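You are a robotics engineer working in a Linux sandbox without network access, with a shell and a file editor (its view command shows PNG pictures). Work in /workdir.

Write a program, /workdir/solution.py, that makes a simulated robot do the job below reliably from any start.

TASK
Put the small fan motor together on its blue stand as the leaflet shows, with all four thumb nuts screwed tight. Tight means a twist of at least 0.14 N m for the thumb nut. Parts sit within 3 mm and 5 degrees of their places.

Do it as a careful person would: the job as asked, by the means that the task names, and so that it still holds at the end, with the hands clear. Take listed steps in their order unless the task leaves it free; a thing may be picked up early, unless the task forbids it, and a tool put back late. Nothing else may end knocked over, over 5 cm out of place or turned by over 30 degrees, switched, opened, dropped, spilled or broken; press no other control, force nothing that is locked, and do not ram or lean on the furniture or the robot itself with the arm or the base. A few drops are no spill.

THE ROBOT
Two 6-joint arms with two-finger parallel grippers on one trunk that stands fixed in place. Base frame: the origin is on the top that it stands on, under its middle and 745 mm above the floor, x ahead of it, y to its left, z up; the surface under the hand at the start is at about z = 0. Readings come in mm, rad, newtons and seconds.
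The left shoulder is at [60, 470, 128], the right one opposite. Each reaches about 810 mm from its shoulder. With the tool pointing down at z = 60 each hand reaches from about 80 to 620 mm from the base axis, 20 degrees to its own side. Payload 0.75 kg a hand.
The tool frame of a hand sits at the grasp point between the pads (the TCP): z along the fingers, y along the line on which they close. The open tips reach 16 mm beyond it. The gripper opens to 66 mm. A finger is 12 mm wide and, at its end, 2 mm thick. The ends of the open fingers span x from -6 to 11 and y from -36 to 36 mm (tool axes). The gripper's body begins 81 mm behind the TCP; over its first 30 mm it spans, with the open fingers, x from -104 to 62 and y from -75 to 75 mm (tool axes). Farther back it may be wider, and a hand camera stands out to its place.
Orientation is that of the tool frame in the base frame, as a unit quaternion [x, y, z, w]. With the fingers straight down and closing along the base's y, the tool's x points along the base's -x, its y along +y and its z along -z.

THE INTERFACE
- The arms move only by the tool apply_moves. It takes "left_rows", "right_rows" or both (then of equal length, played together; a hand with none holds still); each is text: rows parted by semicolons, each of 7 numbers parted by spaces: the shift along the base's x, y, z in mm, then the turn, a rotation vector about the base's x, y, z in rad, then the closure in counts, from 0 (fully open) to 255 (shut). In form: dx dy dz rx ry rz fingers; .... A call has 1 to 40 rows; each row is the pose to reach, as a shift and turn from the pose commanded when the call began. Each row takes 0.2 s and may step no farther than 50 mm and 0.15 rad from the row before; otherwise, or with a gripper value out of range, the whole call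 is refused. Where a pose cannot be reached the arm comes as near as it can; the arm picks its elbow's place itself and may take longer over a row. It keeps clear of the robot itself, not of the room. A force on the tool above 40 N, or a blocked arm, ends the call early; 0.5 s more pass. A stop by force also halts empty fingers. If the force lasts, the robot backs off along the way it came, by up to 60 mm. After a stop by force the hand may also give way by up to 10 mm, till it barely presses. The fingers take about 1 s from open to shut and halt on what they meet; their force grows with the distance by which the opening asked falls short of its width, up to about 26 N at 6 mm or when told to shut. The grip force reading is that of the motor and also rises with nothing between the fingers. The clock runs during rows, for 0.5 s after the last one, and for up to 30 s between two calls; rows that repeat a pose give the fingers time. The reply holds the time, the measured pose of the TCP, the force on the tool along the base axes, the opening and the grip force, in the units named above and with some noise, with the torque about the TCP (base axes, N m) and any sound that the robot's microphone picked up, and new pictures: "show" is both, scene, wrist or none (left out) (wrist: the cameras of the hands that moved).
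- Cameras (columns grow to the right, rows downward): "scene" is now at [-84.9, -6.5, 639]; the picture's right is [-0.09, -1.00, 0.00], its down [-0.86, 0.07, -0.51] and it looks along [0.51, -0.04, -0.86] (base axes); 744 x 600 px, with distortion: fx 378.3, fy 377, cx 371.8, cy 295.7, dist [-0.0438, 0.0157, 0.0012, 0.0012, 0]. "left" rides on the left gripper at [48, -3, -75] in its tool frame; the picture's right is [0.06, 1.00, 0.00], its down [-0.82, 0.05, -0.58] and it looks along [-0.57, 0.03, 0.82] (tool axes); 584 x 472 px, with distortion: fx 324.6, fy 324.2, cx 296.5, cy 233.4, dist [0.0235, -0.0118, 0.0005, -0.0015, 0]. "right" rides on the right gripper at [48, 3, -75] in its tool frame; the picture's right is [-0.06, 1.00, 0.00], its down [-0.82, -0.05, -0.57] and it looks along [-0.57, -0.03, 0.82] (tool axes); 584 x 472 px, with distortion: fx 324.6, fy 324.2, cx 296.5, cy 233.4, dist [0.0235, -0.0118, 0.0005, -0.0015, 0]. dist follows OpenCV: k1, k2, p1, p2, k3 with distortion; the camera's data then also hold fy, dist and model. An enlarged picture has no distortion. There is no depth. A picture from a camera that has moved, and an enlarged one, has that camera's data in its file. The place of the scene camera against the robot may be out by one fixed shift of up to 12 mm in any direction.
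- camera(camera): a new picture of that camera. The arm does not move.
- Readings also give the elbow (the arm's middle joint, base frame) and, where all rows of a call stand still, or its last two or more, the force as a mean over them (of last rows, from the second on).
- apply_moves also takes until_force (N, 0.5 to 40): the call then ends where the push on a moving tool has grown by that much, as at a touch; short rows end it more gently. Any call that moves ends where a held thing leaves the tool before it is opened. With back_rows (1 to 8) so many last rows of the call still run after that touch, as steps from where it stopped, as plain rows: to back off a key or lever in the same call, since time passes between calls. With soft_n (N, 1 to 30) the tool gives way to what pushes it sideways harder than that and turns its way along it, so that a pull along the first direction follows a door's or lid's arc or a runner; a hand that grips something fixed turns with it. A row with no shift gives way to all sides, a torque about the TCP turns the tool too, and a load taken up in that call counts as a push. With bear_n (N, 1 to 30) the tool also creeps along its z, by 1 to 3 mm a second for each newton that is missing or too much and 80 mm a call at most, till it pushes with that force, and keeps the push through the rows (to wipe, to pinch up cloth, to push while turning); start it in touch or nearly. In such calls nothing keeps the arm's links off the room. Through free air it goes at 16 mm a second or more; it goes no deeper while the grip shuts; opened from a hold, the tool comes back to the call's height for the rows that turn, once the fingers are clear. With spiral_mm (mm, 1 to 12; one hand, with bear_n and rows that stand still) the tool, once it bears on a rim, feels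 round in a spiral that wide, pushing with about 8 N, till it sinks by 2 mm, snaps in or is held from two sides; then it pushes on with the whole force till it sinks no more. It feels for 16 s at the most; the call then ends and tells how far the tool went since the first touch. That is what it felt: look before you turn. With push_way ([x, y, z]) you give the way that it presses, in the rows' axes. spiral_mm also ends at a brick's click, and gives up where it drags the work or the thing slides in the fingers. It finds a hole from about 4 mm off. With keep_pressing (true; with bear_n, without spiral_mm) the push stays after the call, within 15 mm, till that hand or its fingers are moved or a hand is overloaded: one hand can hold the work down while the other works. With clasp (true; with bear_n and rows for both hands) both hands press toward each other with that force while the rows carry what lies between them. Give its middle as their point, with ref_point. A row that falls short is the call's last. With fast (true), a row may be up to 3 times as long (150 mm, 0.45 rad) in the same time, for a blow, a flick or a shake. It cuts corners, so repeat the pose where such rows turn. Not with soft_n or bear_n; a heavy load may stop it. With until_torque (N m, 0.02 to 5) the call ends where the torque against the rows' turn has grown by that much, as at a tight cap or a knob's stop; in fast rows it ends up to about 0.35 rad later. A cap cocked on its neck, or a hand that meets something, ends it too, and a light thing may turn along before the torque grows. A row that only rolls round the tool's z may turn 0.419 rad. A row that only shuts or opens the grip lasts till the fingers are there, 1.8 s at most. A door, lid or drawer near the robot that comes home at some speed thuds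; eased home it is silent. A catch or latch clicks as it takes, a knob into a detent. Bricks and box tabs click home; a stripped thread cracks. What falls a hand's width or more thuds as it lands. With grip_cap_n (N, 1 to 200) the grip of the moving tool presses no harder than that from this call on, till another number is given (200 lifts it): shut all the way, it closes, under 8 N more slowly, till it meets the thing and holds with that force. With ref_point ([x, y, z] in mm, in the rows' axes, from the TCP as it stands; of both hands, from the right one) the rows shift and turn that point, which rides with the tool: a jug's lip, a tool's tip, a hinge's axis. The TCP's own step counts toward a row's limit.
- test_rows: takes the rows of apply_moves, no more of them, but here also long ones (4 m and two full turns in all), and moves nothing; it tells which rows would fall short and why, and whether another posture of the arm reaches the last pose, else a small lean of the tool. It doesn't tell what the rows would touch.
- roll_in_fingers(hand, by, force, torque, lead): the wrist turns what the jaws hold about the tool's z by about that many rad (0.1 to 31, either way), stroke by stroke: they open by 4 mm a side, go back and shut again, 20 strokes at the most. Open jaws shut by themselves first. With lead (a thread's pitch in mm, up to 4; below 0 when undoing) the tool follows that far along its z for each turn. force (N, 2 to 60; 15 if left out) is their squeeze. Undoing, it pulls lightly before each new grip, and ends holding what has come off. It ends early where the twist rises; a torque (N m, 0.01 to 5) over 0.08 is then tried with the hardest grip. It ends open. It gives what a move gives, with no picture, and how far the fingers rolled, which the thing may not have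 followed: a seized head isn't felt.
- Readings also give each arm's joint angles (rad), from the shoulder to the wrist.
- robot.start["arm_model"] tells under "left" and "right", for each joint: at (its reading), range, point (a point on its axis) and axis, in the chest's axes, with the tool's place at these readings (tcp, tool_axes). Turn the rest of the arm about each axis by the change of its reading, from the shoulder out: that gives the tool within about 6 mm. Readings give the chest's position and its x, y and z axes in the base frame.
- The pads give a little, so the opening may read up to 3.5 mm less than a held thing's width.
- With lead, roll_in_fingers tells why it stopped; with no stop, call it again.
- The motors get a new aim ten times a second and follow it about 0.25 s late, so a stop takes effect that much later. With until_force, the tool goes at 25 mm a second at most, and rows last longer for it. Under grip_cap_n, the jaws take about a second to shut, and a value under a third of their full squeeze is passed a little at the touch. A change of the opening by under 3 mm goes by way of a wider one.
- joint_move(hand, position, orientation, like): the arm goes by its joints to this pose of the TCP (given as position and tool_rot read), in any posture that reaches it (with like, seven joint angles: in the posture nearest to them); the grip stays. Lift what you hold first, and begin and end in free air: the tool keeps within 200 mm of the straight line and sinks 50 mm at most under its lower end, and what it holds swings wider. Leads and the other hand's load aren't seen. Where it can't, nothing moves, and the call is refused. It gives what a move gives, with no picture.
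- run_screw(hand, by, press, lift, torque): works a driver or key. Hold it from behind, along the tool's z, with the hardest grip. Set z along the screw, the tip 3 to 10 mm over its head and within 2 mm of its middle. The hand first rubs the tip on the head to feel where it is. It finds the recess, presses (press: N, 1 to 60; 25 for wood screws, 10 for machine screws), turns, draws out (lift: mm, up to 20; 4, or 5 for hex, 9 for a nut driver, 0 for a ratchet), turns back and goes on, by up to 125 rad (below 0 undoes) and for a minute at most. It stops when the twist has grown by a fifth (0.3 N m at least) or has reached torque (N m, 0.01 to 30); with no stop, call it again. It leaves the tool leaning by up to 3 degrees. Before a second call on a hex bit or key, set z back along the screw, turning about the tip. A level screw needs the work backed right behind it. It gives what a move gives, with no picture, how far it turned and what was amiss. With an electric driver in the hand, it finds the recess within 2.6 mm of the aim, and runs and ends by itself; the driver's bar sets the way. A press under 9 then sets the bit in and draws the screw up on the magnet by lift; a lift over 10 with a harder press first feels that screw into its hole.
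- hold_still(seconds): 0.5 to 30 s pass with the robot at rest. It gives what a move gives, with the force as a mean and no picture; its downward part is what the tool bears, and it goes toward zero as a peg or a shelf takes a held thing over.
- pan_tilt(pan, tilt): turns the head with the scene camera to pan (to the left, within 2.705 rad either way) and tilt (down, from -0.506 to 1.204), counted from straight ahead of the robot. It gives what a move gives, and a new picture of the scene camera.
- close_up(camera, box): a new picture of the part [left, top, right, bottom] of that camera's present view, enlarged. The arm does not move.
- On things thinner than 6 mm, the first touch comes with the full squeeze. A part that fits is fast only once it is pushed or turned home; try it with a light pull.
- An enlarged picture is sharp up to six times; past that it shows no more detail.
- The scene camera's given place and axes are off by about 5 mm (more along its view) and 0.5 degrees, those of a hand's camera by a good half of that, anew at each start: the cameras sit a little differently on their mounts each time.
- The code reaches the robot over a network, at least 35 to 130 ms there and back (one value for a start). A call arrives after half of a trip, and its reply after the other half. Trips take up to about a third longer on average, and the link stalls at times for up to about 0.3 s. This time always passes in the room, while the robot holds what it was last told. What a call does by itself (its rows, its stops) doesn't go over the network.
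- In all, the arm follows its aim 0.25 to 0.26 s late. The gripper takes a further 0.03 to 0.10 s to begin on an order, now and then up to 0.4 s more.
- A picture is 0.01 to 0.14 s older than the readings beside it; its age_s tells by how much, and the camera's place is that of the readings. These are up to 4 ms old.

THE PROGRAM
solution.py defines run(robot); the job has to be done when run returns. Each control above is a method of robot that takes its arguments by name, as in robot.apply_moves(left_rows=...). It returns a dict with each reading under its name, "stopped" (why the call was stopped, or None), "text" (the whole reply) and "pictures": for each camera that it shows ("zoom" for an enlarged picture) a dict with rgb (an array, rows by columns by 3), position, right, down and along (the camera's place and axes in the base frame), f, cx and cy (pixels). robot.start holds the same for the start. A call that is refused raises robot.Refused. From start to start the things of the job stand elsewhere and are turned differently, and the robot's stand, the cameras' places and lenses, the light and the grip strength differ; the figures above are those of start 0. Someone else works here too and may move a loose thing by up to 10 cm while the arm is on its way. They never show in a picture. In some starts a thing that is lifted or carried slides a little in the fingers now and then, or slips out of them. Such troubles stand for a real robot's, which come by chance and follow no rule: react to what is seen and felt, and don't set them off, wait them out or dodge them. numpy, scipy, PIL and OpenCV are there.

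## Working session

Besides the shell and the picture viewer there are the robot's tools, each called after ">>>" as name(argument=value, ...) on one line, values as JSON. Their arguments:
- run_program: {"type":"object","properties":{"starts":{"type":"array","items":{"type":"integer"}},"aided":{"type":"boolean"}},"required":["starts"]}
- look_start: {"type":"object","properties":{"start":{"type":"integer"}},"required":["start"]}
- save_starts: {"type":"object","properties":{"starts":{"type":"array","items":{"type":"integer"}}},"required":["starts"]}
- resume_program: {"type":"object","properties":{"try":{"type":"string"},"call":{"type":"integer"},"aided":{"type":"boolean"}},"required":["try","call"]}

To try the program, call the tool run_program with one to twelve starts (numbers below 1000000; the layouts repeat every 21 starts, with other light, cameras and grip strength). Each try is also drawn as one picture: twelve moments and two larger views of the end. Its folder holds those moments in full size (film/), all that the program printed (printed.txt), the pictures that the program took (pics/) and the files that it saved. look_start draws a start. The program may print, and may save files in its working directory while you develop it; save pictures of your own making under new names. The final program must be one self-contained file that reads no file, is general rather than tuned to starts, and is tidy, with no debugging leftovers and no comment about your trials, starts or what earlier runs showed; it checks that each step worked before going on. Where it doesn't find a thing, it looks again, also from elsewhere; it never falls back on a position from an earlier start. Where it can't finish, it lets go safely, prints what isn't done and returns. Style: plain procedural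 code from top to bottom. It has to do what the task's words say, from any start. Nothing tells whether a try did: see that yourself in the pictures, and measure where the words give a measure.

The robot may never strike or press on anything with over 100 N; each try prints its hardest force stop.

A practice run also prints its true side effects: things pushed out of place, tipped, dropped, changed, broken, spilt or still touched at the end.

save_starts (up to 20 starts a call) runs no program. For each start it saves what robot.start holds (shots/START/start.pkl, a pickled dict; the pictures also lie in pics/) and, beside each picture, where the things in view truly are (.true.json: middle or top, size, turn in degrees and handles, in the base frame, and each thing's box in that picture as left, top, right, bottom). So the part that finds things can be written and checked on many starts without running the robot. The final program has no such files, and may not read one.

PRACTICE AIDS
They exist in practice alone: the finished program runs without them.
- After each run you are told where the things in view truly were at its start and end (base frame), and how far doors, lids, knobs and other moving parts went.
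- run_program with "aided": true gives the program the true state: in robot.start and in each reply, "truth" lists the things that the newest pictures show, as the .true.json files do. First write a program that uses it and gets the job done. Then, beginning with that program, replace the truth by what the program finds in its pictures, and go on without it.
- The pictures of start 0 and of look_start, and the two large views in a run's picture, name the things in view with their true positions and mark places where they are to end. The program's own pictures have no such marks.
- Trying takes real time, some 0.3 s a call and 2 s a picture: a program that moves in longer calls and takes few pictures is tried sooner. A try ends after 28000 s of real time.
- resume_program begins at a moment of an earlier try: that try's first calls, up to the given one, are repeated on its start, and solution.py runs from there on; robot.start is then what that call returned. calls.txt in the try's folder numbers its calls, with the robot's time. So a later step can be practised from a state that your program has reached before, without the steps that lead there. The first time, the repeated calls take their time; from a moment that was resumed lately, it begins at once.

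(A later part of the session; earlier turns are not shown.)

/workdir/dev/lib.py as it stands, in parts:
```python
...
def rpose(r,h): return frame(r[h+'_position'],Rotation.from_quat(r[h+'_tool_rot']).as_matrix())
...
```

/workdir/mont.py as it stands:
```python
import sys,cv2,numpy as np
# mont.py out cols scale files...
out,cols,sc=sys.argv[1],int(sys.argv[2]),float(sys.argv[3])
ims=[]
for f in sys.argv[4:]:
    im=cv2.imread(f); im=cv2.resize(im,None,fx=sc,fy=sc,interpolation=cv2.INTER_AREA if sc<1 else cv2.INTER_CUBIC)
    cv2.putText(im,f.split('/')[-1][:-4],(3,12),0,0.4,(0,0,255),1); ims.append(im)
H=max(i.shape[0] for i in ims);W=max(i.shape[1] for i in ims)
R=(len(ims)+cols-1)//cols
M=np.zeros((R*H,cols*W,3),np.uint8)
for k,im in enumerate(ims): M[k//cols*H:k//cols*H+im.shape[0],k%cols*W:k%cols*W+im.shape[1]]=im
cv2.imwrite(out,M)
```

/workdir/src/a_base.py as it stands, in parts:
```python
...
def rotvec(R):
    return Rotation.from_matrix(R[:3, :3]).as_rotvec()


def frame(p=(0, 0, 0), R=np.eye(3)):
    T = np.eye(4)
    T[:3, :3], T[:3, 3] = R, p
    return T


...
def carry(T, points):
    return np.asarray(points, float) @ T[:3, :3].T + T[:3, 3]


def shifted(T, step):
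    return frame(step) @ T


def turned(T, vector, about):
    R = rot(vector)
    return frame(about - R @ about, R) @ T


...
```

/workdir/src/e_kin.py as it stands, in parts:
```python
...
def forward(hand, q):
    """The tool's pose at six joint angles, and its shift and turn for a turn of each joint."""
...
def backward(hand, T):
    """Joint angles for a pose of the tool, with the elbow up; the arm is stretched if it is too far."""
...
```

```bash
cd /workdir && cat src/d_fit.py src/e_kin.py dev/lib.py dev/k0.py
```

```text
# ---------------------------------------------------------------- fitting shapes to pictures

def make_view(picture, pose=None):
    """A picture with its camera; pose replaces the camera's given place where it is known better."""
    given = frame(picture["position"], np.column_stack([picture[k] for k in ("right", "down", "along")]))
    given[:3, :3] = Rotation.from_matrix(given[:3, :3]).as_matrix()
    rgb = np.ascontiguousarray(picture["rgb"])
    f, cx, cy = picture["f"], picture["cx"], picture["cy"]
    if picture.get("dist") is not None:
        lens = np.array([[f, 0, cx], [0, picture["fy"], cy], [0, 0, 1]])
        rgb = cv2.undistort(rgb, lens, np.array(picture["dist"]), None, np.array([[f, 0, cx], [0, f, cy], [0, 0, 1]]))
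    return {"rgb": rgb, "image": cv2.GaussianBlur(rgb.astype(np.float32), (0, 0), 0.8), "f": f, "c": np.array([cx, cy]),
            "given": given, "pose": given if pose is None else pose, "screens": []}


def project(view, points):
    local = carry(inv(view["pose"]), points)
    return view["c"] + view["f"] * local[..., :2] / np.maximum(local[..., 2:], 1.0)


def ray(view, pixel):
    d = (np.asarray(pixel, float) - view["c"]) / view["f"]
    return unit(np.concatenate([d, np.ones(d.shape[:-1] + (1,))], -1) @ view["pose"][:3, :3].T)


def at_height(view, pixel, z):
    d = ray(view, pixel)
    return view["pose"][:3, 3] + d * ((z - view["pose"][2, 3]) / np.minimum(d[..., 2:], -1e-3))


def in_picture(view, uv, margin=3):
    height, width = view["rgb"].shape[:2]
    return (uv >= margin).all(-1) & (uv[..., 0] < width - margin) & (uv[..., 1] < height - margin)


def seen_edges(shape, T, view):
    """Those edge points of a shape at pose T that the view can show, in the shape's axes."""
    eye = view["pose"][:3, 3]
    own_eye = carry(inv(T), eye)
    P, tangent, weight = outline(shape, own_eye)
    keep = np.flatnonzero((weight > 0) & in_picture(view, project(view, carry(T, P))))
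    keep = keep[~hidden(P[keep], own_eye, shape["solids"])]
    keep = keep[~hidden(carry(T, P[keep]), eye, view["screens"])]
    return P[keep], tangent[keep], weight[keep]


def drawn(view, T, P, tangent):
    """Pixels of edge points and the directions across the edges."""
    uv = project(view, carry(T, P))
    along = unit(project(view, carry(T, P + 0.1 * tangent)) - uv)
    return uv, along[:, ::-1] * [1, -1]


def sample(image, uv):
    return cv2.remap(image, uv.astype(np.float32), None, cv2.INTER_LINEAR, borderMode=cv2.BORDER_REPLICATE)


def nearest_edges(view, uv, across, reach):
    """For each pixel, the signed distance to the most likely edge across it, and that edge's clarity."""
    steps = np.arange(-int(reach) - 3, int(reach) + 4)
    line = uv[:, None] + steps[None, :, None] * across[:, None]
    along = across[:, None, ::-1] * [1, -1]
    left, middle, right = (sample(view["image"], line + k * along) for k in (-1.5, 0, 1.5))
    profile = (left + middle + right) / 3
    slope = np.linalg.norm(profile[:, 2:] - profile[:, :-2], axis=2) / 2
    askew = np.linalg.norm(right - left, axis=2)[:, 2:-2] / 3
    before, peak, after = slope[:, :-2], slope[:, 1:-1], slope[:, 2:]
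    clarity = np.clip(peak - 1.5 * askew - 0.4, 0, None) * 100 / (profile[:, 2:-2].mean(2) + 25)
    clarity = clarity / (clarity + 5) * ((peak >= before) & (peak > after))
    best = np.argmax(clarity * np.exp(-(steps[2:-2] / reach) ** 2), 1)
    before, peak, after, clarity = (v[np.arange(len(uv)), best] for v in (before, peak, after, clarity))
    fine = 0.5 * (after - before) / np.maximum(2 * peak - before - after, 1e-6)
    return steps[2:-2][best] + fine.clip(-0.5, 0.5), clarity


def edge_rates(view, points, across, about):
    """Pixels that edge points move across their edges for a shift and for a turn about a point."""
    local = carry(inv(view["pose"]), points)
    slant = -(across * local[:, :2]).sum(1) / local[:, 2]
    rate = (np.column_stack([across, slant]) * (view["f"] / local[:, 2:])) @ view["pose"][:3, :3].T
    return np.hstack([rate, np.cross(points - about, rate)])


def belief(T, shift, turn, about=None, axes=np.eye(3)):
    """What is expected of a pose: T, give or take so much shift and turn along and about the axes."""
    scale = np.concatenate([np.broadcast_to(shift, 3), np.broadcast_to(turn, 3)])
    return {"pose": T, "point": carry(inv(T), T[:3, 3] if about is None else about),
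            "root": np.kron(np.eye(2), axes.T) / scale[:, None]}


def fit(shape, T, views, expected, reaches=(8, 5, 3, 2, 1.5)):
    """Moves a shape until its edges lie on those of the pictures. Gives its pose and how well they agree."""
    agreement = 0.0
    for reach in reaches:
        found = []
        for view in views:
            P, tangent, weight = seen_edges(shape, T, view)
            if len(P) > 5:
                uv, across = drawn(view, T, P, tangent)
                scale = view["f"] / norm(carry(T, P.mean(0)) - view["pose"][:3, 3])
                blur = max(1.0, 0.17 * scale)
                gap, clarity = nearest_edges(view, uv, across, reach * blur)
                found.append((view, P, across, uv + gap[:, None] * across, weight, clarity, blur))
        if not found:
            return T, 0.0
        for _ in range(4):
            about = carry(T, expected["point"])
            off = np.r_[about - carry(expected["pose"], expected["point"]), rotvec(T @ inv(expected["pose"]))]
            H = expected["root"].T @ expected["root"]
            g = -H @ off
            hits = total = 0.0
            for view, P, across, target, weight, clarity, blur in found:
                points = carry(T, P)
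                miss = ((target - project(view, points)) * across).sum(1) / blur
                J = edge_rates(view, points, across, about) / blur
                w = weight * clarity / (1 + (miss / (0.5 * reach)) ** 2) ** 2 / (0.6 * reach) ** 2
                H, g = H + J.T @ (J * w[:, None]), g + J.T @ (w * miss)
                hits += (weight * np.minimum(1, 4 * clarity) * np.exp(-(miss / 1.3) ** 2)).sum()
                total += weight.sum()
            step = np.linalg.solve(H, g)
            T = shifted(turned(T, step[3:], about), step[:3])
            agreement = hits / (total + 8)
    return T, float(agreement)


def slope_maps(view, shrink):
    """The clarity of edges in eight directions, in a picture made smaller by the factor."""
    if ("slopes", shrink) not in view:
        image = cv2.resize(view["image"], None, fx=1 / shrink, fy=1 / shrink, interpolation=cv2.INTER_AREA)
        gx, gy = (cv2.Sobel(image, -1, *order) / 8 for order in ((1, 0), (0, 1)))
        xx, xy, yy = (gx * gx).sum(2), (gx * gy).sum(2), (gy * gy).sum(2)
        angles = np.arange(8) * np.pi / 8
        slopes = np.array([np.sqrt(np.abs(xx * c * c + 2 * xy * c * s + yy * s * s))
                           for c, s in zip(np.cos(angles), np.sin(angles))], np.float32)
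        clear = (slopes - 1.5 * np.roll(slopes, 4, 0) - 0.5).clip(0) * 100 / (image.mean(2) + 25)
        view["slopes", shrink] = np.array([cv2.GaussianBlur(c / (c + 6), (0, 0), 1.0) for c in clear])
    return view["slopes", shrink]


def slide(shape, T, view, reach, shrink=2):
    """Searches across the line of sight, up to reach mm, for the place where the shape's edges show best."""
    P, tangent, weight = seen_edges(shape, T, view)
    if len(P) < 10:
        return T, 0.0
    thin = slice(None, None, len(P) // 500 + 1)
    uv, across = drawn(view, T, P[thin], tangent[thin])
    eye = view["pose"][:3, 3]
    n = int(reach * view["f"] / norm(carry(T, P.mean(0)) - eye) / shrink) + 1
    maps = np.pad(slope_maps(view, shrink), ((0, 0), (n, n + 2), (n, n + 2)))
    way = np.round(np.arctan2(across[:, 1], across[:, 0]) * 8 / np.pi).astype(int) % 8
    score = np.zeros((2 * n + 1, 2 * n + 1), np.float32)
    for (u, v), k, w in zip(((uv + 0.5) / shrink).astype(int), way, weight[thin]):
        score += w * maps[k, v:v + 2 * n + 1, u:u + 2 * n + 1]
    dv, du = np.unravel_index(np.argmax(score), score.shape)
    middle = uv.mean(0)
    turn = swing(ray(view, middle), ray(view, middle + shrink * np.array([du - n, dv - n])))
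    return turned(T, turn, eye), float(score.max() / weight[thin].sum())


# ---------------------------------------------------------------- the arms' geometry

SIDE = {"left": -1, "right": 1}
OTHER = {"left": "right", "right": "left"}
SHOULDER = {"left": np.array([60.0, 470, 128]), "right": np.array([60.0, -470, 128])}
UPPER_ARM, CROOK, FOREARM, HAND_LENGTH = 305.85, 0.19595, 300.0, 199.75
LOWEST = np.array([-2.9, -1.6, 0.36, -2.6, 0.3, -2.95])
HIGHEST = np.array([2.9, 1.17, 2.95, 2.6, 2.14, 2.95])


def forward(hand, q):
    """The tool's pose at six joint angles, and its shift and turn for a turn of each joint."""
    s = SIDE[hand]
    links = ((s * EZ, 0 * EZ), (EY, UPPER_ARM * np.array([np.sin(CROOK), 0, np.cos(CROOK)])), (EY, FOREARM * EZ),
             (s * EZ, 0 * EZ), (EY, HAND_LENGTH * EZ), (s * EZ, 0 * EZ))
    p, R, points, axes = SHOULDER[hand], np.eye(3), [], []
    for (axis, link), angle in zip(links, q):
        points.append(p)
        axes.append(R @ axis)
        R = R @ rot(axis * angle)
        p = p + R @ link
    return frame(p, R), np.hstack([np.cross(axes, p - np.array(points)), axes]).T


def backward(hand, T):
    """Joint angles for a pose of the tool, with the elbow up; the arm is stretched if it is too far."""
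    s = SIDE[hand]
    wrist = T[:3, 3] - HAND_LENGTH * T[:3, 2] - SHOULDER[hand]
    reach = norm(wrist)
    bearing, slope = np.arctan2(wrist[1], wrist[0]), np.arctan2(np.hypot(*wrist[:2]), wrist[2])
    a = np.arccos(np.clip((UPPER_ARM ** 2 + reach ** 2 - FOREARM ** 2) / (2 * UPPER_ARM * reach), -1, 1))
    b = np.arccos(np.clip((FOREARM ** 2 + reach ** 2 - UPPER_ARM ** 2) / (2 * FOREARM * reach), -1, 1))
    M = (rot(bearing * EZ) @ rot((slope + b) * EY)).T @ T[:3, :3]
    return np.array([s * bearing, slope - a - CROOK, a + b + CROOK, s * np.arctan2(M[1, 2], M[0, 2]),
                     np.arccos(np.clip(M[2, 2], -1, 1)), s * np.arctan2(M[2, 1], -M[2, 0])])


import sys,pickle,json,glob,os,time
for f in sorted(glob.glob('/workdir/src/[a-y]_*.py')): exec(compile(open(f).read(),f,'exec'))
np.set_printoptions(precision=2,suppress=True,linewidth=200)
def loadpic(f):
    p=json.load(open(f[:-4]+'.json')); p={k:(np.array(v) if isinstance(v,list) else v) for k,v in p.items()}; p['rgb']=cv2.imread(f)[:,:,::-1]; return p
def rpose(r,h): return frame(r[h+'_position'],Rotation.from_quat(r[h+'_tool_rot']).as_matrix())
def overlay(v,shape,T,k=2,im=None,col=(0,255,0)):
    if im is None: im=cv2.resize(v['rgb'][:,:,::-1],None,fx=k,fy=k,interpolation=cv2.INTER_CUBIC)
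    P,t,w=seen_edges(shape,T,v)
    for (u,vv),ww in zip(project(v,carry(T,P)),w): cv2.circle(im,(int(round((u+.5)*k-.5)),int(round((vv+.5)*k-.5))),1 if k>1.5 else 0,col if ww>.6 else (255,255,0),-1)
    return im
import numpy as np, time, pickle, os
from scipy.spatial.transform import Rotation as Rot
SIDE={'left':-1,'right':1}
SH={'left':np.array([60.,470,128]),'right':np.array([60.,-470,128])}
L1=np.hypot(59.55,300);A1=np.arctan2(59.55,300);L2=300.;L3=199.75
def Rz(a): c,s=np.cos(a),np.sin(a); return np.array([[c,-s,0],[s,c,0],[0,0,1]])
def Ry(a): c,s=np.cos(a),np.sin(a); return np.array([[c,0,s],[0,1,0],[-s,0,c]])
def Rx(a): c,s=np.cos(a),np.sin(a); return np.array([[1,0,0],[0,c,-s],[0,s,c]])
def fk(h,q):
    s=SIDE[h];B=Rz(s*q[0])
    w=SH[h]+B@np.array([L1*np.sin(q[1]+A1)+L2*np.sin(q[1]+q[2]),0,L1*np.cos(q[1]+A1)+L2*np.cos(q[1]+q[2])])
    R=B@Ry(q[1]+q[2])@Rz(s*q[3])@Ry(q[4])@Rz(s*q[5])
    return w+L3*R[:,2],R
def ik(h,p,R):
    s=SIDE[h];w=p-L3*R[:,2]-SH[h];d=np.linalg.norm(w)
    az=np.arctan2(w[1],w[0]);e=np.arctan2(np.hypot(w[0],w[1]),w[2])
    a=np.arccos(np.clip((L1**2+d*d-L2**2)/(2*L1*d),-1,1));b=np.arccos(np.clip((L2**2+d*d-L1**2)/(2*L2*d),-1,1))
    M=(Rz(az)@Ry(e+b)).T@R
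    return np.array([s*az,e-a-A1,a+b+A1,s*np.arctan2(M[1,2],M[0,2]),np.arccos(M[2,2]),s*np.arctan2(M[2,1],-M[2,0])])
def pose(r,h): return np.array(r[h+'_position']),Rot.from_quat(r[h+'_tool_rot']).as_matrix()
LOG=[]
def call(robot,name,**kw):
    t=time.time()
    r=getattr(robot,name)(**kw)
    d={k:v for k,v in r.items() if k!='pictures'}
    d['pictures']={c:{k:v for k,v in p.items() if k!='rgb'} for c,p in r.get('pictures',{}).items()}
    LOG.append((name,kw,d,time.time()-t))
    return r
def proj(p,P):
    d=np.array(P)-p['position']
    return p['cx']+p['f']*(d@p['right'])/(d@p['along']),p['cy']+p['f']*(d@p['down'])/(d@p['along'])
CMD={}
def jm(robot,h,p,R):
    q=ik(h,p,R)
    r=call(robot,'joint_move',hand=h,position=list(map(float,p)),orientation=list(map(float,Rot.from_matrix(R).as_quat())),like=[float(v) for v in np.insert(q,2,0)])
    CMD[h]=(np.array(p,float),R); return r
def play(robot,h,poses,g=0,**kw):
    p0,R0=CMD[h]
    t=';'.join('%.3f %.3f %.3f %.5f %.5f %.5f %d'%(*(p-p0),*Rot.from_matrix(R@R0.T).as_rotvec(),g) for p,R in poses)
    CMD[h]=poses[-1]
    return call(robot,'apply_moves',**{h+'_rows':t},**kw)
def goto(robot,h,p,R,g=0,hold=1,**kw):
    p0,R0=CMD[h];p=np.array(p,float);w=Rot.from_matrix(R@R0.T).as_rotvec()
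    n=int(max(1,np.ceil(np.linalg.norm(p-p0)/30),np.ceil(np.linalg.norm(w)/0.13)))
    return play(robot,h,[(p0+(p-p0)*(i+1)/n,Rot.from_rotvec(w*(i+1)/n).as_matrix()@R0) for i in range(n)]+[(p,R)]*hold,g,**kw)
def ori(az,tilt): return Rz(np.radians(az))@Ry(np.pi-np.radians(tilt))
```

```bash
cd /workdir && cat solution.py dev/t1.py dev/t2.py dev/t3.py; ls runs/009_start9 | head -20; ls view | head -80
```

```text
import numpy as np, time, pickle, os
from scipy.spatial.transform import Rotation as Rot
SIDE={'left':-1,'right':1}
SH={'left':np.array([60.,470,128]),'right':np.array([60.,-470,128])}
L1=np.hypot(59.55,300);A1=np.arctan2(59.55,300);L2=300.;L3=199.75
def Rz(a): c,s=np.cos(a),np.sin(a); return np.array([[c,-s,0],[s,c,0],[0,0,1]])
def Ry(a): c,s=np.cos(a),np.sin(a); return np.array([[c,0,s],[0,1,0],[-s,0,c]])
def Rx(a): c,s=np.cos(a),np.sin(a); return np.array([[1,0,0],[0,c,-s],[0,s,c]])
def fk(h,q):
    s=SIDE[h];B=Rz(s*q[0])
    w=SH[h]+B@np.array([L1*np.sin(q[1]+A1)+L2*np.sin(q[1]+q[2]),0,L1*np.cos(q[1]+A1)+L2*np.cos(q[1]+q[2])])
    R=B@Ry(q[1]+q[2])@Rz(s*q[3])@Ry(q[4])@Rz(s*q[5])
    return w+L3*R[:,2],R
def ik(h,p,R):
    s=SIDE[h];w=p-L3*R[:,2]-SH[h];d=np.linalg.norm(w)
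    az=np.arctan2(w[1],w[0]);e=np.arctan2(np.hypot(w[0],w[1]),w[2])
    a=np.arccos(np.clip((L1**2+d*d-L2**2)/(2*L1*d),-1,1));b=np.arccos(np.clip((L2**2+d*d-L1**2)/(2*L2*d),-1,1))
    M=(Rz(az)@Ry(e+b)).T@R
    return np.array([s*az,e-a-A1,a+b+A1,s*np.arctan2(M[1,2],M[0,2]),np.arccos(M[2,2]),s*np.arctan2(M[2,1],-M[2,0])])
def pose(r,h): return np.array(r[h+'_position']),Rot.from_quat(r[h+'_tool_rot']).as_matrix()
LOG=[]
def call(robot,name,**kw):
    t=time.time()
    r=getattr(robot,name)(**kw)
    d={k:v for k,v in r.items() if k!='pictures'}
    d['pictures']={c:{k:v for k,v in p.items() if k!='rgb'} for c,p in r.get('pictures',{}).items()}
    LOG.append((name,kw,d,time.time()-t))
    return r
def proj(p,P):
    d=np.array(P)-p['position']
    return p['cx']+p['f']*(d@p['right'])/(d@p['along']),p['cy']+p['f']*(d@p['down'])/(d@p['along'])
CMD={}
def jm(robot,h,p,R):
    q=ik(h,p,R)
    r=call(robot,'joint_move',hand=h,position=list(map(float,p)),orientation=list(map(float,Rot.from_matrix(R).as_quat())),like=[float(v) for v in np.insert(q,2,0)])
    CMD[h]=(np.array(p,float),R); return r
def play(robot,h,poses,g=0,**kw):
    p0,R0=CMD[h]
    t=';'.join('%.3f %.3f %.3f %.5f %.5f %.5f %d'%(*(p-p0),*Rot.from_matrix(R@R0.T).as_rotvec(),g) for p,R in poses)
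    CMD[h]=poses[-1]
    return call(robot,'apply_moves',**{h+'_rows':t},**kw)
def goto(robot,h,p,R,g=0,hold=1,**kw):
    p0,R0=CMD[h];p=np.array(p,float);w=Rot.from_matrix(R@R0.T).as_rotvec()
    n=int(max(1,np.ceil(np.linalg.norm(p-p0)/30),np.ceil(np.linalg.norm(w)/0.13)))
    return play(robot,h,[(p0+(p-p0)*(i+1)/n,Rot.from_rotvec(w*(i+1)/n).as_matrix()@R0) for i in range(n)]+[(p,R)]*hold,g,**kw)
def ori(az,tilt): return Rz(np.radians(az))@Ry(np.pi-np.radians(tilt))
def run(robot):
    D=[];rng=np.random.default_rng(0)
    S=np.array([t for t in robot.start['truth'] if 'stand' in t['name']][0]['centre']);S[2]=55
    for h in SIDE: jm(robot,h,np.array([250.,-430*SIDE[h],300]),ori(0,0))
    db=np.array([0,20,10,0,0,0])*1e-3
    def amp(a): return a*1e-3*np.array([.6,.6,.8,1,1,1])
    seq=[(amp(a)+db*a/26)*np.array([1,.7,-1,1,1,1])*(-1)**(i+1) for i,a in enumerate(np.linspace(30,3,10))]+[0*db]
    for h in SIDE:
        c=robot.start['pictures'][h]; p0,R0=pose(robot.start,h);n=0
        while n<18:
            eye=np.array([rng.uniform(130,440),-SIDE[h]*rng.uniform(0,380),rng.uniform(150,300)])
            d=S-eye;dist=np.linalg.norm(d)
            R=ori(np.degrees(np.arctan2(d[1],d[0]))+rng.uniform(-10,10),np.degrees(np.arccos(-d[2]/dist))-rng.uniform(15,30))@Rx(rng.uniform(-.2,.2))
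            p=eye-R@np.array([48,0,-75]);q=ik(h,p,R)
            if q[2]<.5 or abs(q[5])>2.8 or not .5<q[4]<2.1 or p[2]<110 or dist<190 or (p[2]<170 and np.hypot(*(p-S)[:2])<110): continue
            n+=1
            goto(robot,h,[*CMD[h][0][:2],max(CMD[h][0][2],0)],CMD[h][1]) if 0 else None
            qa=ik(h,*CMD[h]);N=int(np.abs(q-qa).sum()/.11)+6
            path=[qa+(q-qa)*(i+1)/N-np.array([0,.25,0,0,0,0])*min(1,(i+1)/5,(N-1-i)/5) for i in range(N)]
            try:
                for k in range(0,N,40): r=play(robot,h,[fk(h,x) for x in path[k:k+40]],fast=True)
            except robot.Refused as e: print(e);raise
            r1=play(robot,h,[fk(h,q+x) for x in seq])
            if 'reach' in r['text'] or r['stopped'] or r1['stopped']: print('trouble',h,n,r['stopped'])
            pp,RR=pose(r1,h);Pl=p0+R0@(RR.T@(S-pp));u,v=proj(c,Pl);hh=c['f']*90/dist
            z=call(robot,'close_up',camera=h,box=[u-hh*1.23,v-hh,u+hh*1.23,v+hh])['pictures']['zoom']
            D.append((h,q,np.sign(path[-1]-path[-2]),LOG[-3][2],LOG[-2][2],z))
        jm(robot,h,np.array([250.,-430*SIDE[h],300]),ori(0,0))
    pickle.dump((robot.start,S,D),open('d.pkl','wb'))
exec(open('/workdir/dev/lib.py').read())
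K={};exec(open('/workdir/dev/k0.py').read(),K)
V=pickle.load(open('/workdir/runs/006_start0/views.pkl','rb'))
for t,h,p,pp,R in V[::3]:
    M=inv(frame(pp,R))@make_view(p)['given']; print(h,pp,M[:3,3],rotvec(M)/DEG)
L,D=pickle.load(open('/workdir/runs/005_start0/log.pkl','rb'))
F=sorted(glob.glob('/workdir/runs/005_start0/pics/*zoom.png'))[:22]
S0=frame([353,20,9]);M=frame([47.7,-3.0,-74.7],rot([-0.49019,-0.46108,1.45936]));Mt=frame([3.1,1.28,-1.65])@M
E=np.eye(4)
for i,f in enumerate(F):
    v=make_view(loadpic(f)); tool=v['given']@inv(M); v['screens']=placed_solids(fingers(66),v['given']@inv(Mt))
    T=inv(E)@S0
    if i==0: T,s=slide(STAND,T,v,20,4);T,s=fit(STAND,T,[v],belief(T,20,.2),(14,10,8))
    T,s=fit(STAND,T,[v],belief(T,20,.2))
    E=S0@inv(T); tt=E@v['given']@inv(Mt)
    qr=K['ik']('left',tool[:3,3],tool[:3,:3]);qt=K['ik']('left',tt[:3,3],tt[:3,:3])
    print('%.2f %4.0f'%(s,(D[2*i+1][1]-D[0][1])[0]*1000),tt[:3,3]-tool[:3,3],tool[:3,3]-L[D[2*i+1][-1]-1][2]['left_position'],np.round((qt-qr)*1000,1))
exec(open('/workdir/dev/lib.py').read())
from scipy.optimize import least_squares
OUT=[]
for run in ('009_start9','009_start18'):
  st,S,D=pickle.load(open(f'/workdir/runs/{run}/d.pkl','rb'));S0=frame([S[0],S[1],9])
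  for h in SIDE:
    v=make_view(st['pictures'][h]);M=inv(rpose(st,h))@v['given'];v['pose']=M;sh=fingers(st[h+'_gripper_width'])
    T,sc=max((fit(sh,slide(sh,frame(M[:3,2]*d),v,8)[0],[v],belief(frame(),4,.006),(14,10,8,5,3,2,1.5)) for d in (-5,0,5)),key=lambda x:x[1])
    Mt=inv(T)@M;rows=[]
    for hh,qc,dr,r0,r1,z in D:
        if hh!=h: continue
        v=make_view(z,rpose(r1,h)@Mt);v['screens']=placed_solids(sh,rpose(r1,h))
        T,s=max((fit(STAND,slide(STAND,turned(S0,v['pose'][:3,2]*a,S0[:3,3]),v,30,4)[0],[v],belief(S0,20,.2),(14,10,8,5,3,2,1.5)) for a in (-.05,0,.05)),key=lambda x:x[1])
        rows.append((qc,dr,r0,r1,S0@inv(T)@rpose(r1,h),s))
    OUT.append((run,h,rows))
pickle.dump(OUT,open('/workdir/dev/cal.pkl','wb'))
exec(open('/workdir/dev/lib.py').read())
from scipy.optimize import least_squares
def grav(h,q):
    T,J=forward(h,q); w=T[:3,3]-90*T[:3,2]
    Jw=J[:3]+np.cross(J[3:].T,w-T[:3,3]).T
    g=-Jw[2]*1.0
    g[1]+=0.7*(305.85*np.sin(q[1]+CROOK)+180*np.sin(q[1]+q[2]))+0.8*210*np.sin(q[1]+CROOK); g[2]+=0.7*180*np.sin(q[1]+q[2])
    return g*9.81e-3
for run,h,rows in pickle.load(open('/workdir/dev/cal.pkl','rb')):
    print(run,h,'score',min(r[5] for r in rows))
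    Q=np.array([np.delete(r[3][h+'_joint angles'],2) for r in rows]);QC=np.array([r[0] for r in rows]);G=np.array([grav(h,q) for q in Q])
    Q0=np.array([np.delete(r[2][h+'_joint angles'],2) for r in rows])
    d=np.array([np.r_[rpose(r[3],h)[:3,3]-forward(h,q)[0][:3,3],rotvec(rpose(r[3],h)@inv(forward(h,q)[0]))*1000] for r,q in zip(rows,Q)]);print(' read-fk',d.mean(0),d.std(0))
    E=(QC-Q)*1000
    TAU=np.array([[ (forward(h,q)[1]*np.r_[[1e-3]*3,1,1,1][:,None]).T@np.r_[r[k][h+'_wrist_force'],r[k][h+'_torque']] for r,q in zip(rows,Q)] for k in (2,3)])
    for j in range(6):
        A=np.c_[np.ones(len(Q)),G[:,j]];c=np.linalg.lstsq(A,E[:,j],rcond=1e-6)[0]
        dq=(Q0-Q)[:,j];k=((TAU[0]-TAU[1])[:,j]@dq)/(dq@dq)
        print('  j',j,'sag',c,'res %.1f'%np.std(E[:,j]-A@c),'Gmean %.2f'%G[:,j].mean(),'k %.0f'%k,'tau %.2f'%TAU[1][:,j].mean(),'fric %.1f +- %.1f'%(np.mean(-dq*[r[1][j] for r in rows])*1000,np.std(dq*[r[1][j] for r in rows])*1000))
    ok=[i for i,r in enumerate(rows) if r[5]>.6]
    for name,sig in (('offs',[.05]*6+[1e-6]*6+[1e-3]*3+[1e-6]*3),('+base',[.05]*6+[1e-6]*6+[5]*3+[1e-6]*3),('+flex',[.05]*6+[.01]*6+[5]*3+[1e-6]*3),('+tilt',[.05]*6+[.01]*6+[5]*3+[.02]*3)):
        sig=np.array(sig)
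        def res(x):
            o=[]
            for i in ok:
                Tt=rows[i][4];T=turned(forward(h,Q[i]+x[:6]+x[6:12]*G[i])[0],x[15:18],SHOULDER[h]);T=shifted(T,x[12:15])@inv(forward(h,Q[i])[0])@rpose(rows[i][3],h)
                o.append(np.r_[Tt[:3,3]-T[:3,3],rotvec(Tt@inv(T))*200])
            return np.array(o)
        x=least_squares(lambda y:np.r_[res(y*sig).ravel()/.4,y],np.zeros(18)).x*sig
        print(' ',name,res(x).std(0),x[:12]*1000 if name=='+flex' else '',x[12:15] if name=='+flex' else '')
calls.txt
d.pkl
film
film.png
pics
printed.txt
solution.py
a.png
b.png
c_bush0.png
c_cover1.png
c_nut1.png
c_nut2.png
c_ring1.png
c_rotor1.png
c_spacer2.png
c_stator1.png
m0.png
m1.png
m2.png
m3.png
o_bell0.png
o_bell1.png
o_bell2.png
o_bush0.png
o_bush1.png
o_bush2.png
o_cover0.png
o_cover1.png
o_cover2.png
o_nut0.png
o_nut1.png
o_nut2.png
o_ring0.png
o_ring1.png
o_ring2.png
o_rotor0.png
o_rotor1.png
o_spacer0.png
o_spacer1.png
o_spacer2.png
o_stand0.png
o_stand1.png
o_stand2.png
o_stand3.png
o_stand4.png
o_stator0.png
o_stator1.png
o_stator2.png
```

View /workdir/start0/pics/000_scene.png

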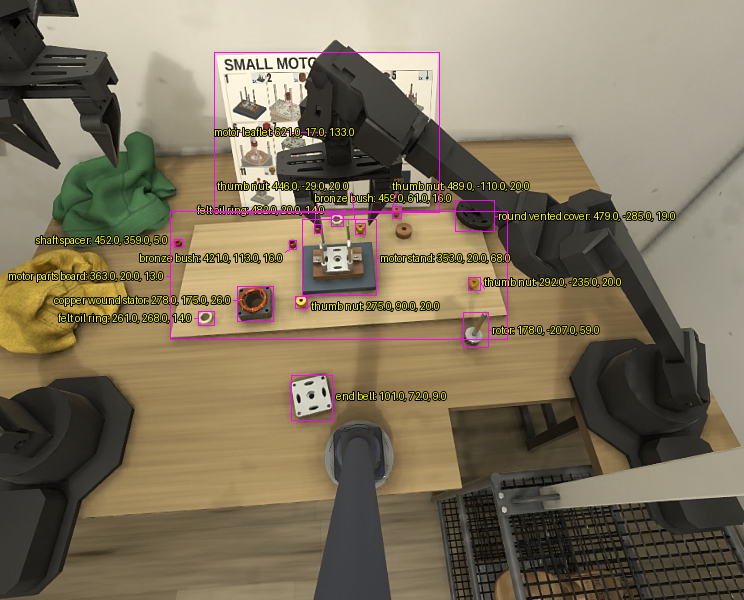

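```bash
cd /workdir && ls runs/003_start0/pics runs/004_start0/pics | head -60; python3 mont.py view/a.png 4 0.6 view/o_stand0.png view/o_stand2.png view/o_rotor0.png view/o_stator0.png view/o_bell0.png view/o_cover0.png view/o_nut0.png view/o_ring0.png; python3 -c "
import cv2;print(cv2.imread('/workdir/view/a.png').shape)"
```

```text
runs/003_start0/pics:
000_left.json
000_left.png
000_right.json
000_right.png
000_scene.json
000_scene.png
001_left.json
001_left.png
001_right.json
001_right.png
001_scene.json
001_scene.png
002_scene.json
002_scene.png
003_zoom.json
003_zoom.png
004_zoom.json
004_zoom.png
005_zoom.json
005_zoom.png
006_zoom.json
006_zoom.png
007_zoom.json
007_zoom.png
008_zoom.json
008_zoom.png
009_zoom.json
009_zoom.png
010_zoom.json
010_zoom.png
011_zoom.json
011_zoom.png
012_zoom.json
012_zoom.png

runs/004_start0/pics:
000_left.json
000_left.png
000_right.json
000_right.png
000_scene.json
000_scene.png
002_scene.json
002_scene.png
003_right.json
003_right.png
004_zoom.json
004_zoom.png
005_zoom.json
005_zoom.png
006_zoom.json
006_zoom.png
007_zoom.json
007_zoom.png
012_zoom.json
012_zoom.png
018_zoom.json
018_zoom.png
024_zoom.json
(1140, 2804, 3)
```

```bash
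cd /workdir && python3 mont.py view/a.png 4 0.36 view/o_stand0.png view/o_stand2.png view/o_rotor0.png view/o_stator0.png view/o_bell0.png view/o_cover0.png view/o_nut0.png view/o_ring0.png; python3 mont.py view/b.png 2 1 runs/004_start0/pics/004_zoom.png runs/004_start0/pics/005_zoom.png runs/004_start0/pics/006_zoom.png runs/004_start0/pics/007_zoom.png
```

```text
(no output)
```

View /workdir/view/a.png

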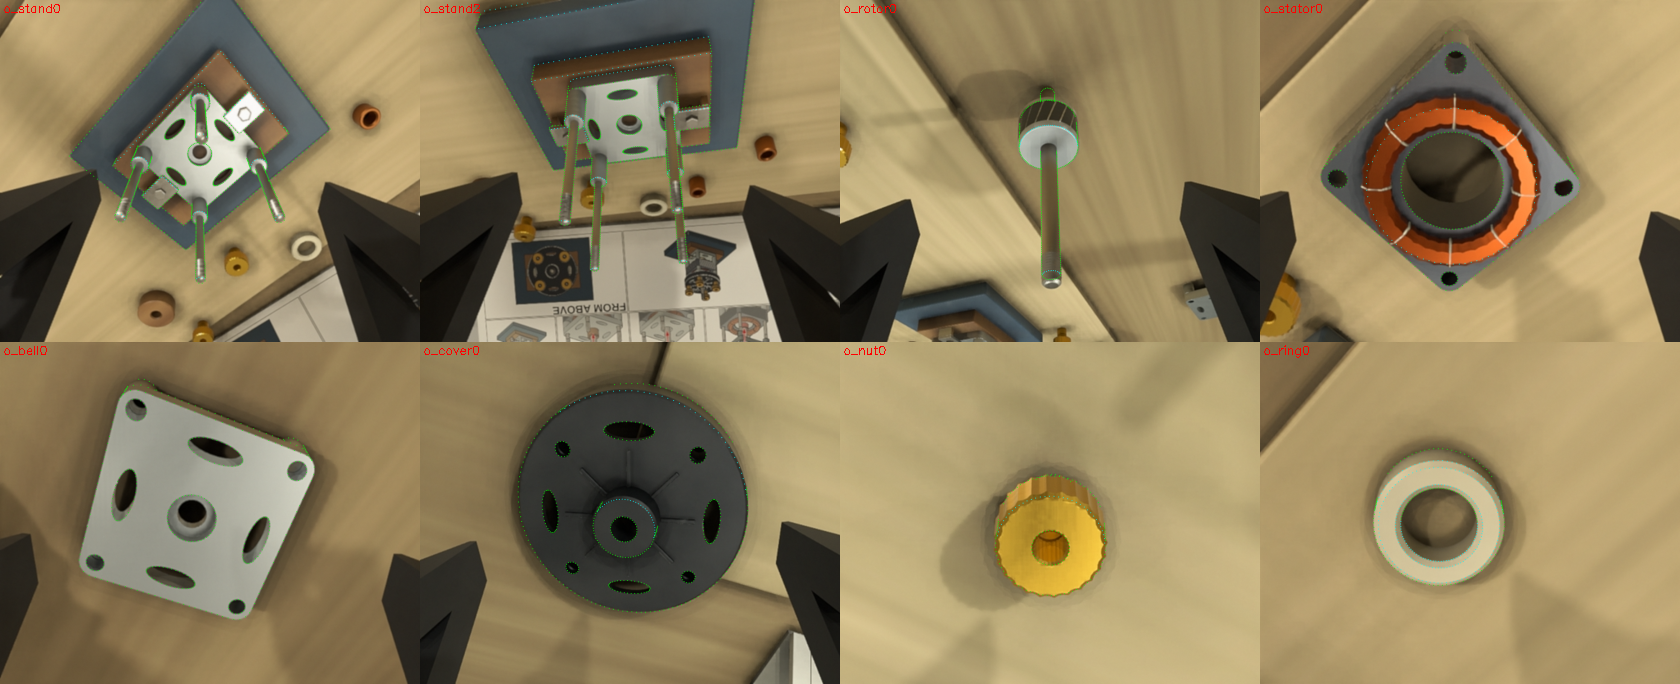

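View /workdir/view/b.png

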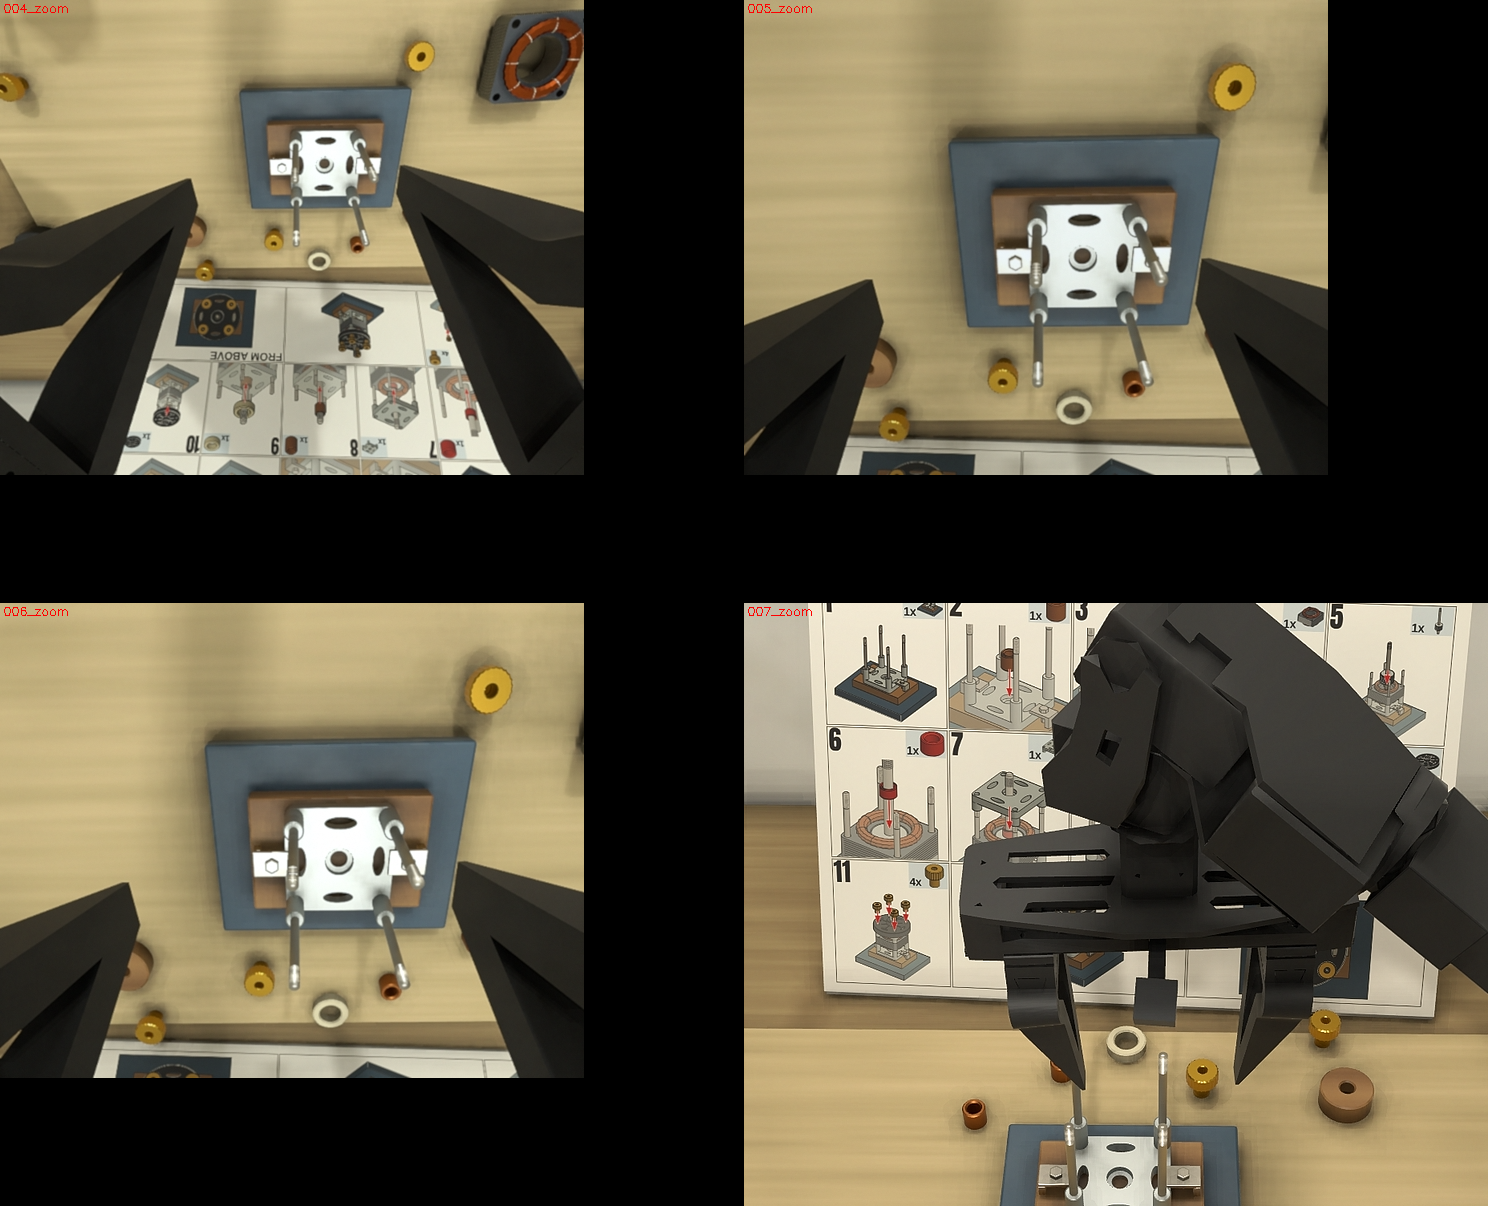

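```bash
cd /workdir && cat > dev/t4.py <<'E'
exec(open('/workdir/dev/lib.py').read())
from scipy.optimize import least_squares
def grav(h,q):
    T,J=forward(h,q); w=T[:3,3]-90*T[:3,2]
    Jw=J[:3]+np.cross(J[3:].T,w-T[:3,3]).T
    g=-Jw[2]*1.0
    g[1]+=0.7*(305.85*np.sin(q[1]+CROOK)+180*np.sin(q[1]+q[2]))+0.8*210*np.sin(q[1]+CROOK); g[2]+=0.7*180*np.sin(q[1]+q[2])
    return g*9.81e-3
for run,h,rows in pickle.load(open('/workdir/dev/cal.pkl','rb')):
    st,S,D=pickle.load(open(f'/workdir/runs/{run}/d.pkl','rb'))
    print(run,h,'score',np.round(sorted(r[5] for r in rows)[:4],2))
    Q=np.array([backward(h,rpose(r[3],h)) for r in rows]);G=np.array([grav(h,q) for q in Q])
    ok=[i for i,r in enumerate(rows) if r[5]>.6]
    z=1e-7
    # offs6, flex6, base3, tilt3, tool3, toolrot3, gain6
    for name,sig in (('offs',[.05]*6+[z]*6+[z]*3+[z]*3+[z]*6+[z]*6),('+flex',[.05]*6+[.02]*6+[z]*3+[z]*3+[z]*6+[z]*6),('+flex+base',[.05]*6+[.02]*6+[5]*3+[z]*3+[z]*6+[z]*6),('+tool',[.05]*6+[.02]*6+[z]*3+[z]*3+[5]*3+[.03]*3+[z]*6),('tool only',[.05]*6+[z]*6+[z]*3+[z]*3+[5]*3+[.03]*3+[z]*6),('+toolrot',[.05]*6+[.02]*6+[z]*3+[z]*3+[z]*3+[.03]*3+[z]*6),('+gain',[.05]*6+[.02]*6+[z]*3+[z]*3+[z]*6+[.03]*6),('all',[.05]*6+[.02]*6+[5]*3+[.02]*3+[5]*3+[.03]*3+[.03]*6)):
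        sig=np.array(sig)
        def res(x):
            o=[]
            for i in ok:
                Tt=rows[i][4];T=turned(forward(h,Q[i]+x[:6]+x[6:12]*G[i]+x[24:30]*(Q[i]-Q.mean(0)))[0],x[15:18],SHOULDER[h]);T=shifted(T,x[12:15])@frame(x[18:21],rot(x[21:24]))
                E=Tt@inv(T)
                o.append(np.r_[carry(E,S)-S,rotvec(E)*100])
            return np.array(o)
        x=least_squares(lambda y:np.r_[res(y*sig).ravel()/.3,y],np.zeros(30)).x*sig
        print('  %-10s'%name,res(x).std(0),*((x[:12]*1000,x[12:15],x[18:21],x[21:24]*1000) if name in('+tool','+toolrot','all') else ()))
E
python3 dev/t4.py
```

```text
009_start9 left score [0.65 0.66 0.73 0.75]
  offs       [3.71 2.62 0.91 0.62 0.8  0.77]
  +flex      [2.9  2.01 0.89 0.98 1.36 0.23]
  +flex+base [2.94 1.87 0.73 0.79 0.78 0.29]
  +tool      [0.78 0.75 0.29 0.42 0.36 0.16] [-22.06  17.75   1.12  14.75  49.18  -6.98  -0.    -2.02  -3.41  -3.35   0.37  -0.  ] [-0. -0. -0.] [ 6.54  1.08 -5.07] [ 8.49 -1.28  2.51]
  tool only  [0.97 0.7  1.11 0.43 0.74 0.16]
  +toolrot   [1.75 1.63 0.85 1.27 1.82 0.28] [-28.58 -28.52   7.9   17.62  35.34  -7.82   0.     0.29   0.98   8.56  12.95  -0.  ] [0. 0. 0.] [0. 0. 0.] [13.16 18.92  2.8 ]
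  +gain      [2.2  1.82 0.73 0.6  0.42 0.63]
  all        [0.19 0.28 0.25 0.16 0.14 0.08] [-6.37 -6.29  8.43 17.25 45.97 -0.67  0.    0.1  -1.7   2.4  -1.96  0.  ] [ 8.85  1.02 -0.8 ] [ 7.02 -1.19 -7.86] [ 1.77 -0.54  0.24]
009_start9 right score [0.71 0.74 0.75 0.76]
  offs       [4.42 2.1  2.12 0.3  0.27 0.56]
  +flex      [1.59 1.56 1.45 0.51 1.45 0.23]
  +flex+base [1.53 0.92 0.89 0.41 0.72 0.16]
  +tool      [0.24 0.19 0.29 0.14 0.12 0.08] [  6.62   3.58  -5.94 -23.19   6.61  27.12   0.    -0.22   0.68   0.15   1.23   0.  ] [ 0. -0.  0.] [ 7.19  0.23 -7.29] [-0.33  1.37  9.76]
  tool only  [0.34 0.19 0.31 0.15 0.15 0.08]
  +toolrot   [1.63 1.25 1.38 0.73 1.5  0.17] [ -6.62 -40.7    3.66  -9.08   3.93  23.29   0.     2.05   3.49  39.66  22.46   0.  ] [0. 0. 0.] [-0. -0.  0.] [-8.15  6.53  8.38]
  +gain      [1.   0.96 0.73 0.23 0.59 0.52]
  all        [0.2  0.18 0.22 0.11 0.13 0.1 ] [  5.58   5.02 -21.3  -25.81   9.37  27.58   0.    -1.02   3.56  -7.46  -2.75  -0.  ] [-0.05  0.37 -0.47] [ 7.6   0.55 -8.01] [1.26 1.07 9.93]
009_start18 left score [0.67 0.76 0.78 0.79]
  offs       [1.86 1.93 0.68 0.34 0.61 0.42]
  +flex      [1.36 1.61 0.85 0.55 0.92 0.14]
  +flex+base [1.3  1.58 0.74 0.45 0.67 0.23]
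  +tool      [0.37 0.32 0.28 0.23 0.22 0.1 ] [  1.28   9.56   3.42 -15.75   9.51 -29.03  -0.    -0.69  -1.14  -2.75  -0.82  -0.  ] [-0.  0. -0.] [ 4.38  1.66 -3.39] [-3.95 -2.02 10.45]
  tool only  [0.44 0.32 0.5  0.15 0.41 0.09]
  +toolrot   [1.15 1.35 0.84 0.64 1.15 0.17] [ -4.45 -17.89   4.52 -13.44   1.74 -29.82   0.     0.64   2.16   6.52   6.15  -0.  ] [ 0.  0. -0.] [ 0.  0. -0.] [-1.56  9.16 10.73]
  +gain      [0.96 1.36 0.7  0.25 0.45 0.48]
  all        [0.15 0.16 0.21 0.15 0.13 0.09] [  5.23   1.45   8.76 -15.26   8.59 -25.02  -0.     0.58  -1.04  -1.03   1.11  -0.  ] [ 3.16 -0.32  0.33] [ 4.85  1.15 -4.02] [-3.05 -4.23  9.  ]
009_start18 right score [0.73 0.74 0.76 0.77]
  offs       [2.15 0.98 0.83 0.28 0.22 0.34]
  +flex      [1.15 0.78 0.65 0.47 0.71 0.17]
  +flex+base [0.98 0.6  0.47 0.38 0.44 0.25]
  +tool      [0.29 0.28 0.3  0.18 0.12 0.1 ] [  4.23   1.21  -0.71 -17.83   9.22  34.19   0.    -0.32  -0.42   2.72   2.12   0.  ] [ 0. -0.  0.] [ 1.98 -2.49 -5.24] [ 0.41 -1.61 12.31]
  tool only  [0.37 0.28 0.34 0.22 0.1  0.14]
  +toolrot   [1.12 0.88 0.66 0.53 0.72 0.17] [ -3.05 -25.35  -3.48 -13.27   3.54  33.94  -0.     0.94   3.01  15.81  12.84  -0.  ] [-0. -0. -0.] [ 0. -0. -0.] [-2.32  1.71 12.24]
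  +gain      [0.8  0.81 0.51 0.26 0.29 0.24]
  all        [0.19 0.24 0.23 0.13 0.08 0.09] [  5.42   2.43  -6.67 -17.97   8.99  33.87  -0.    -1.29   1.09   0.22  -1.69   0.  ] [1.32 0.52 0.5 ] [ 2.76 -1.6  -6.83] [ 4.3  -1.98 12.19]
```

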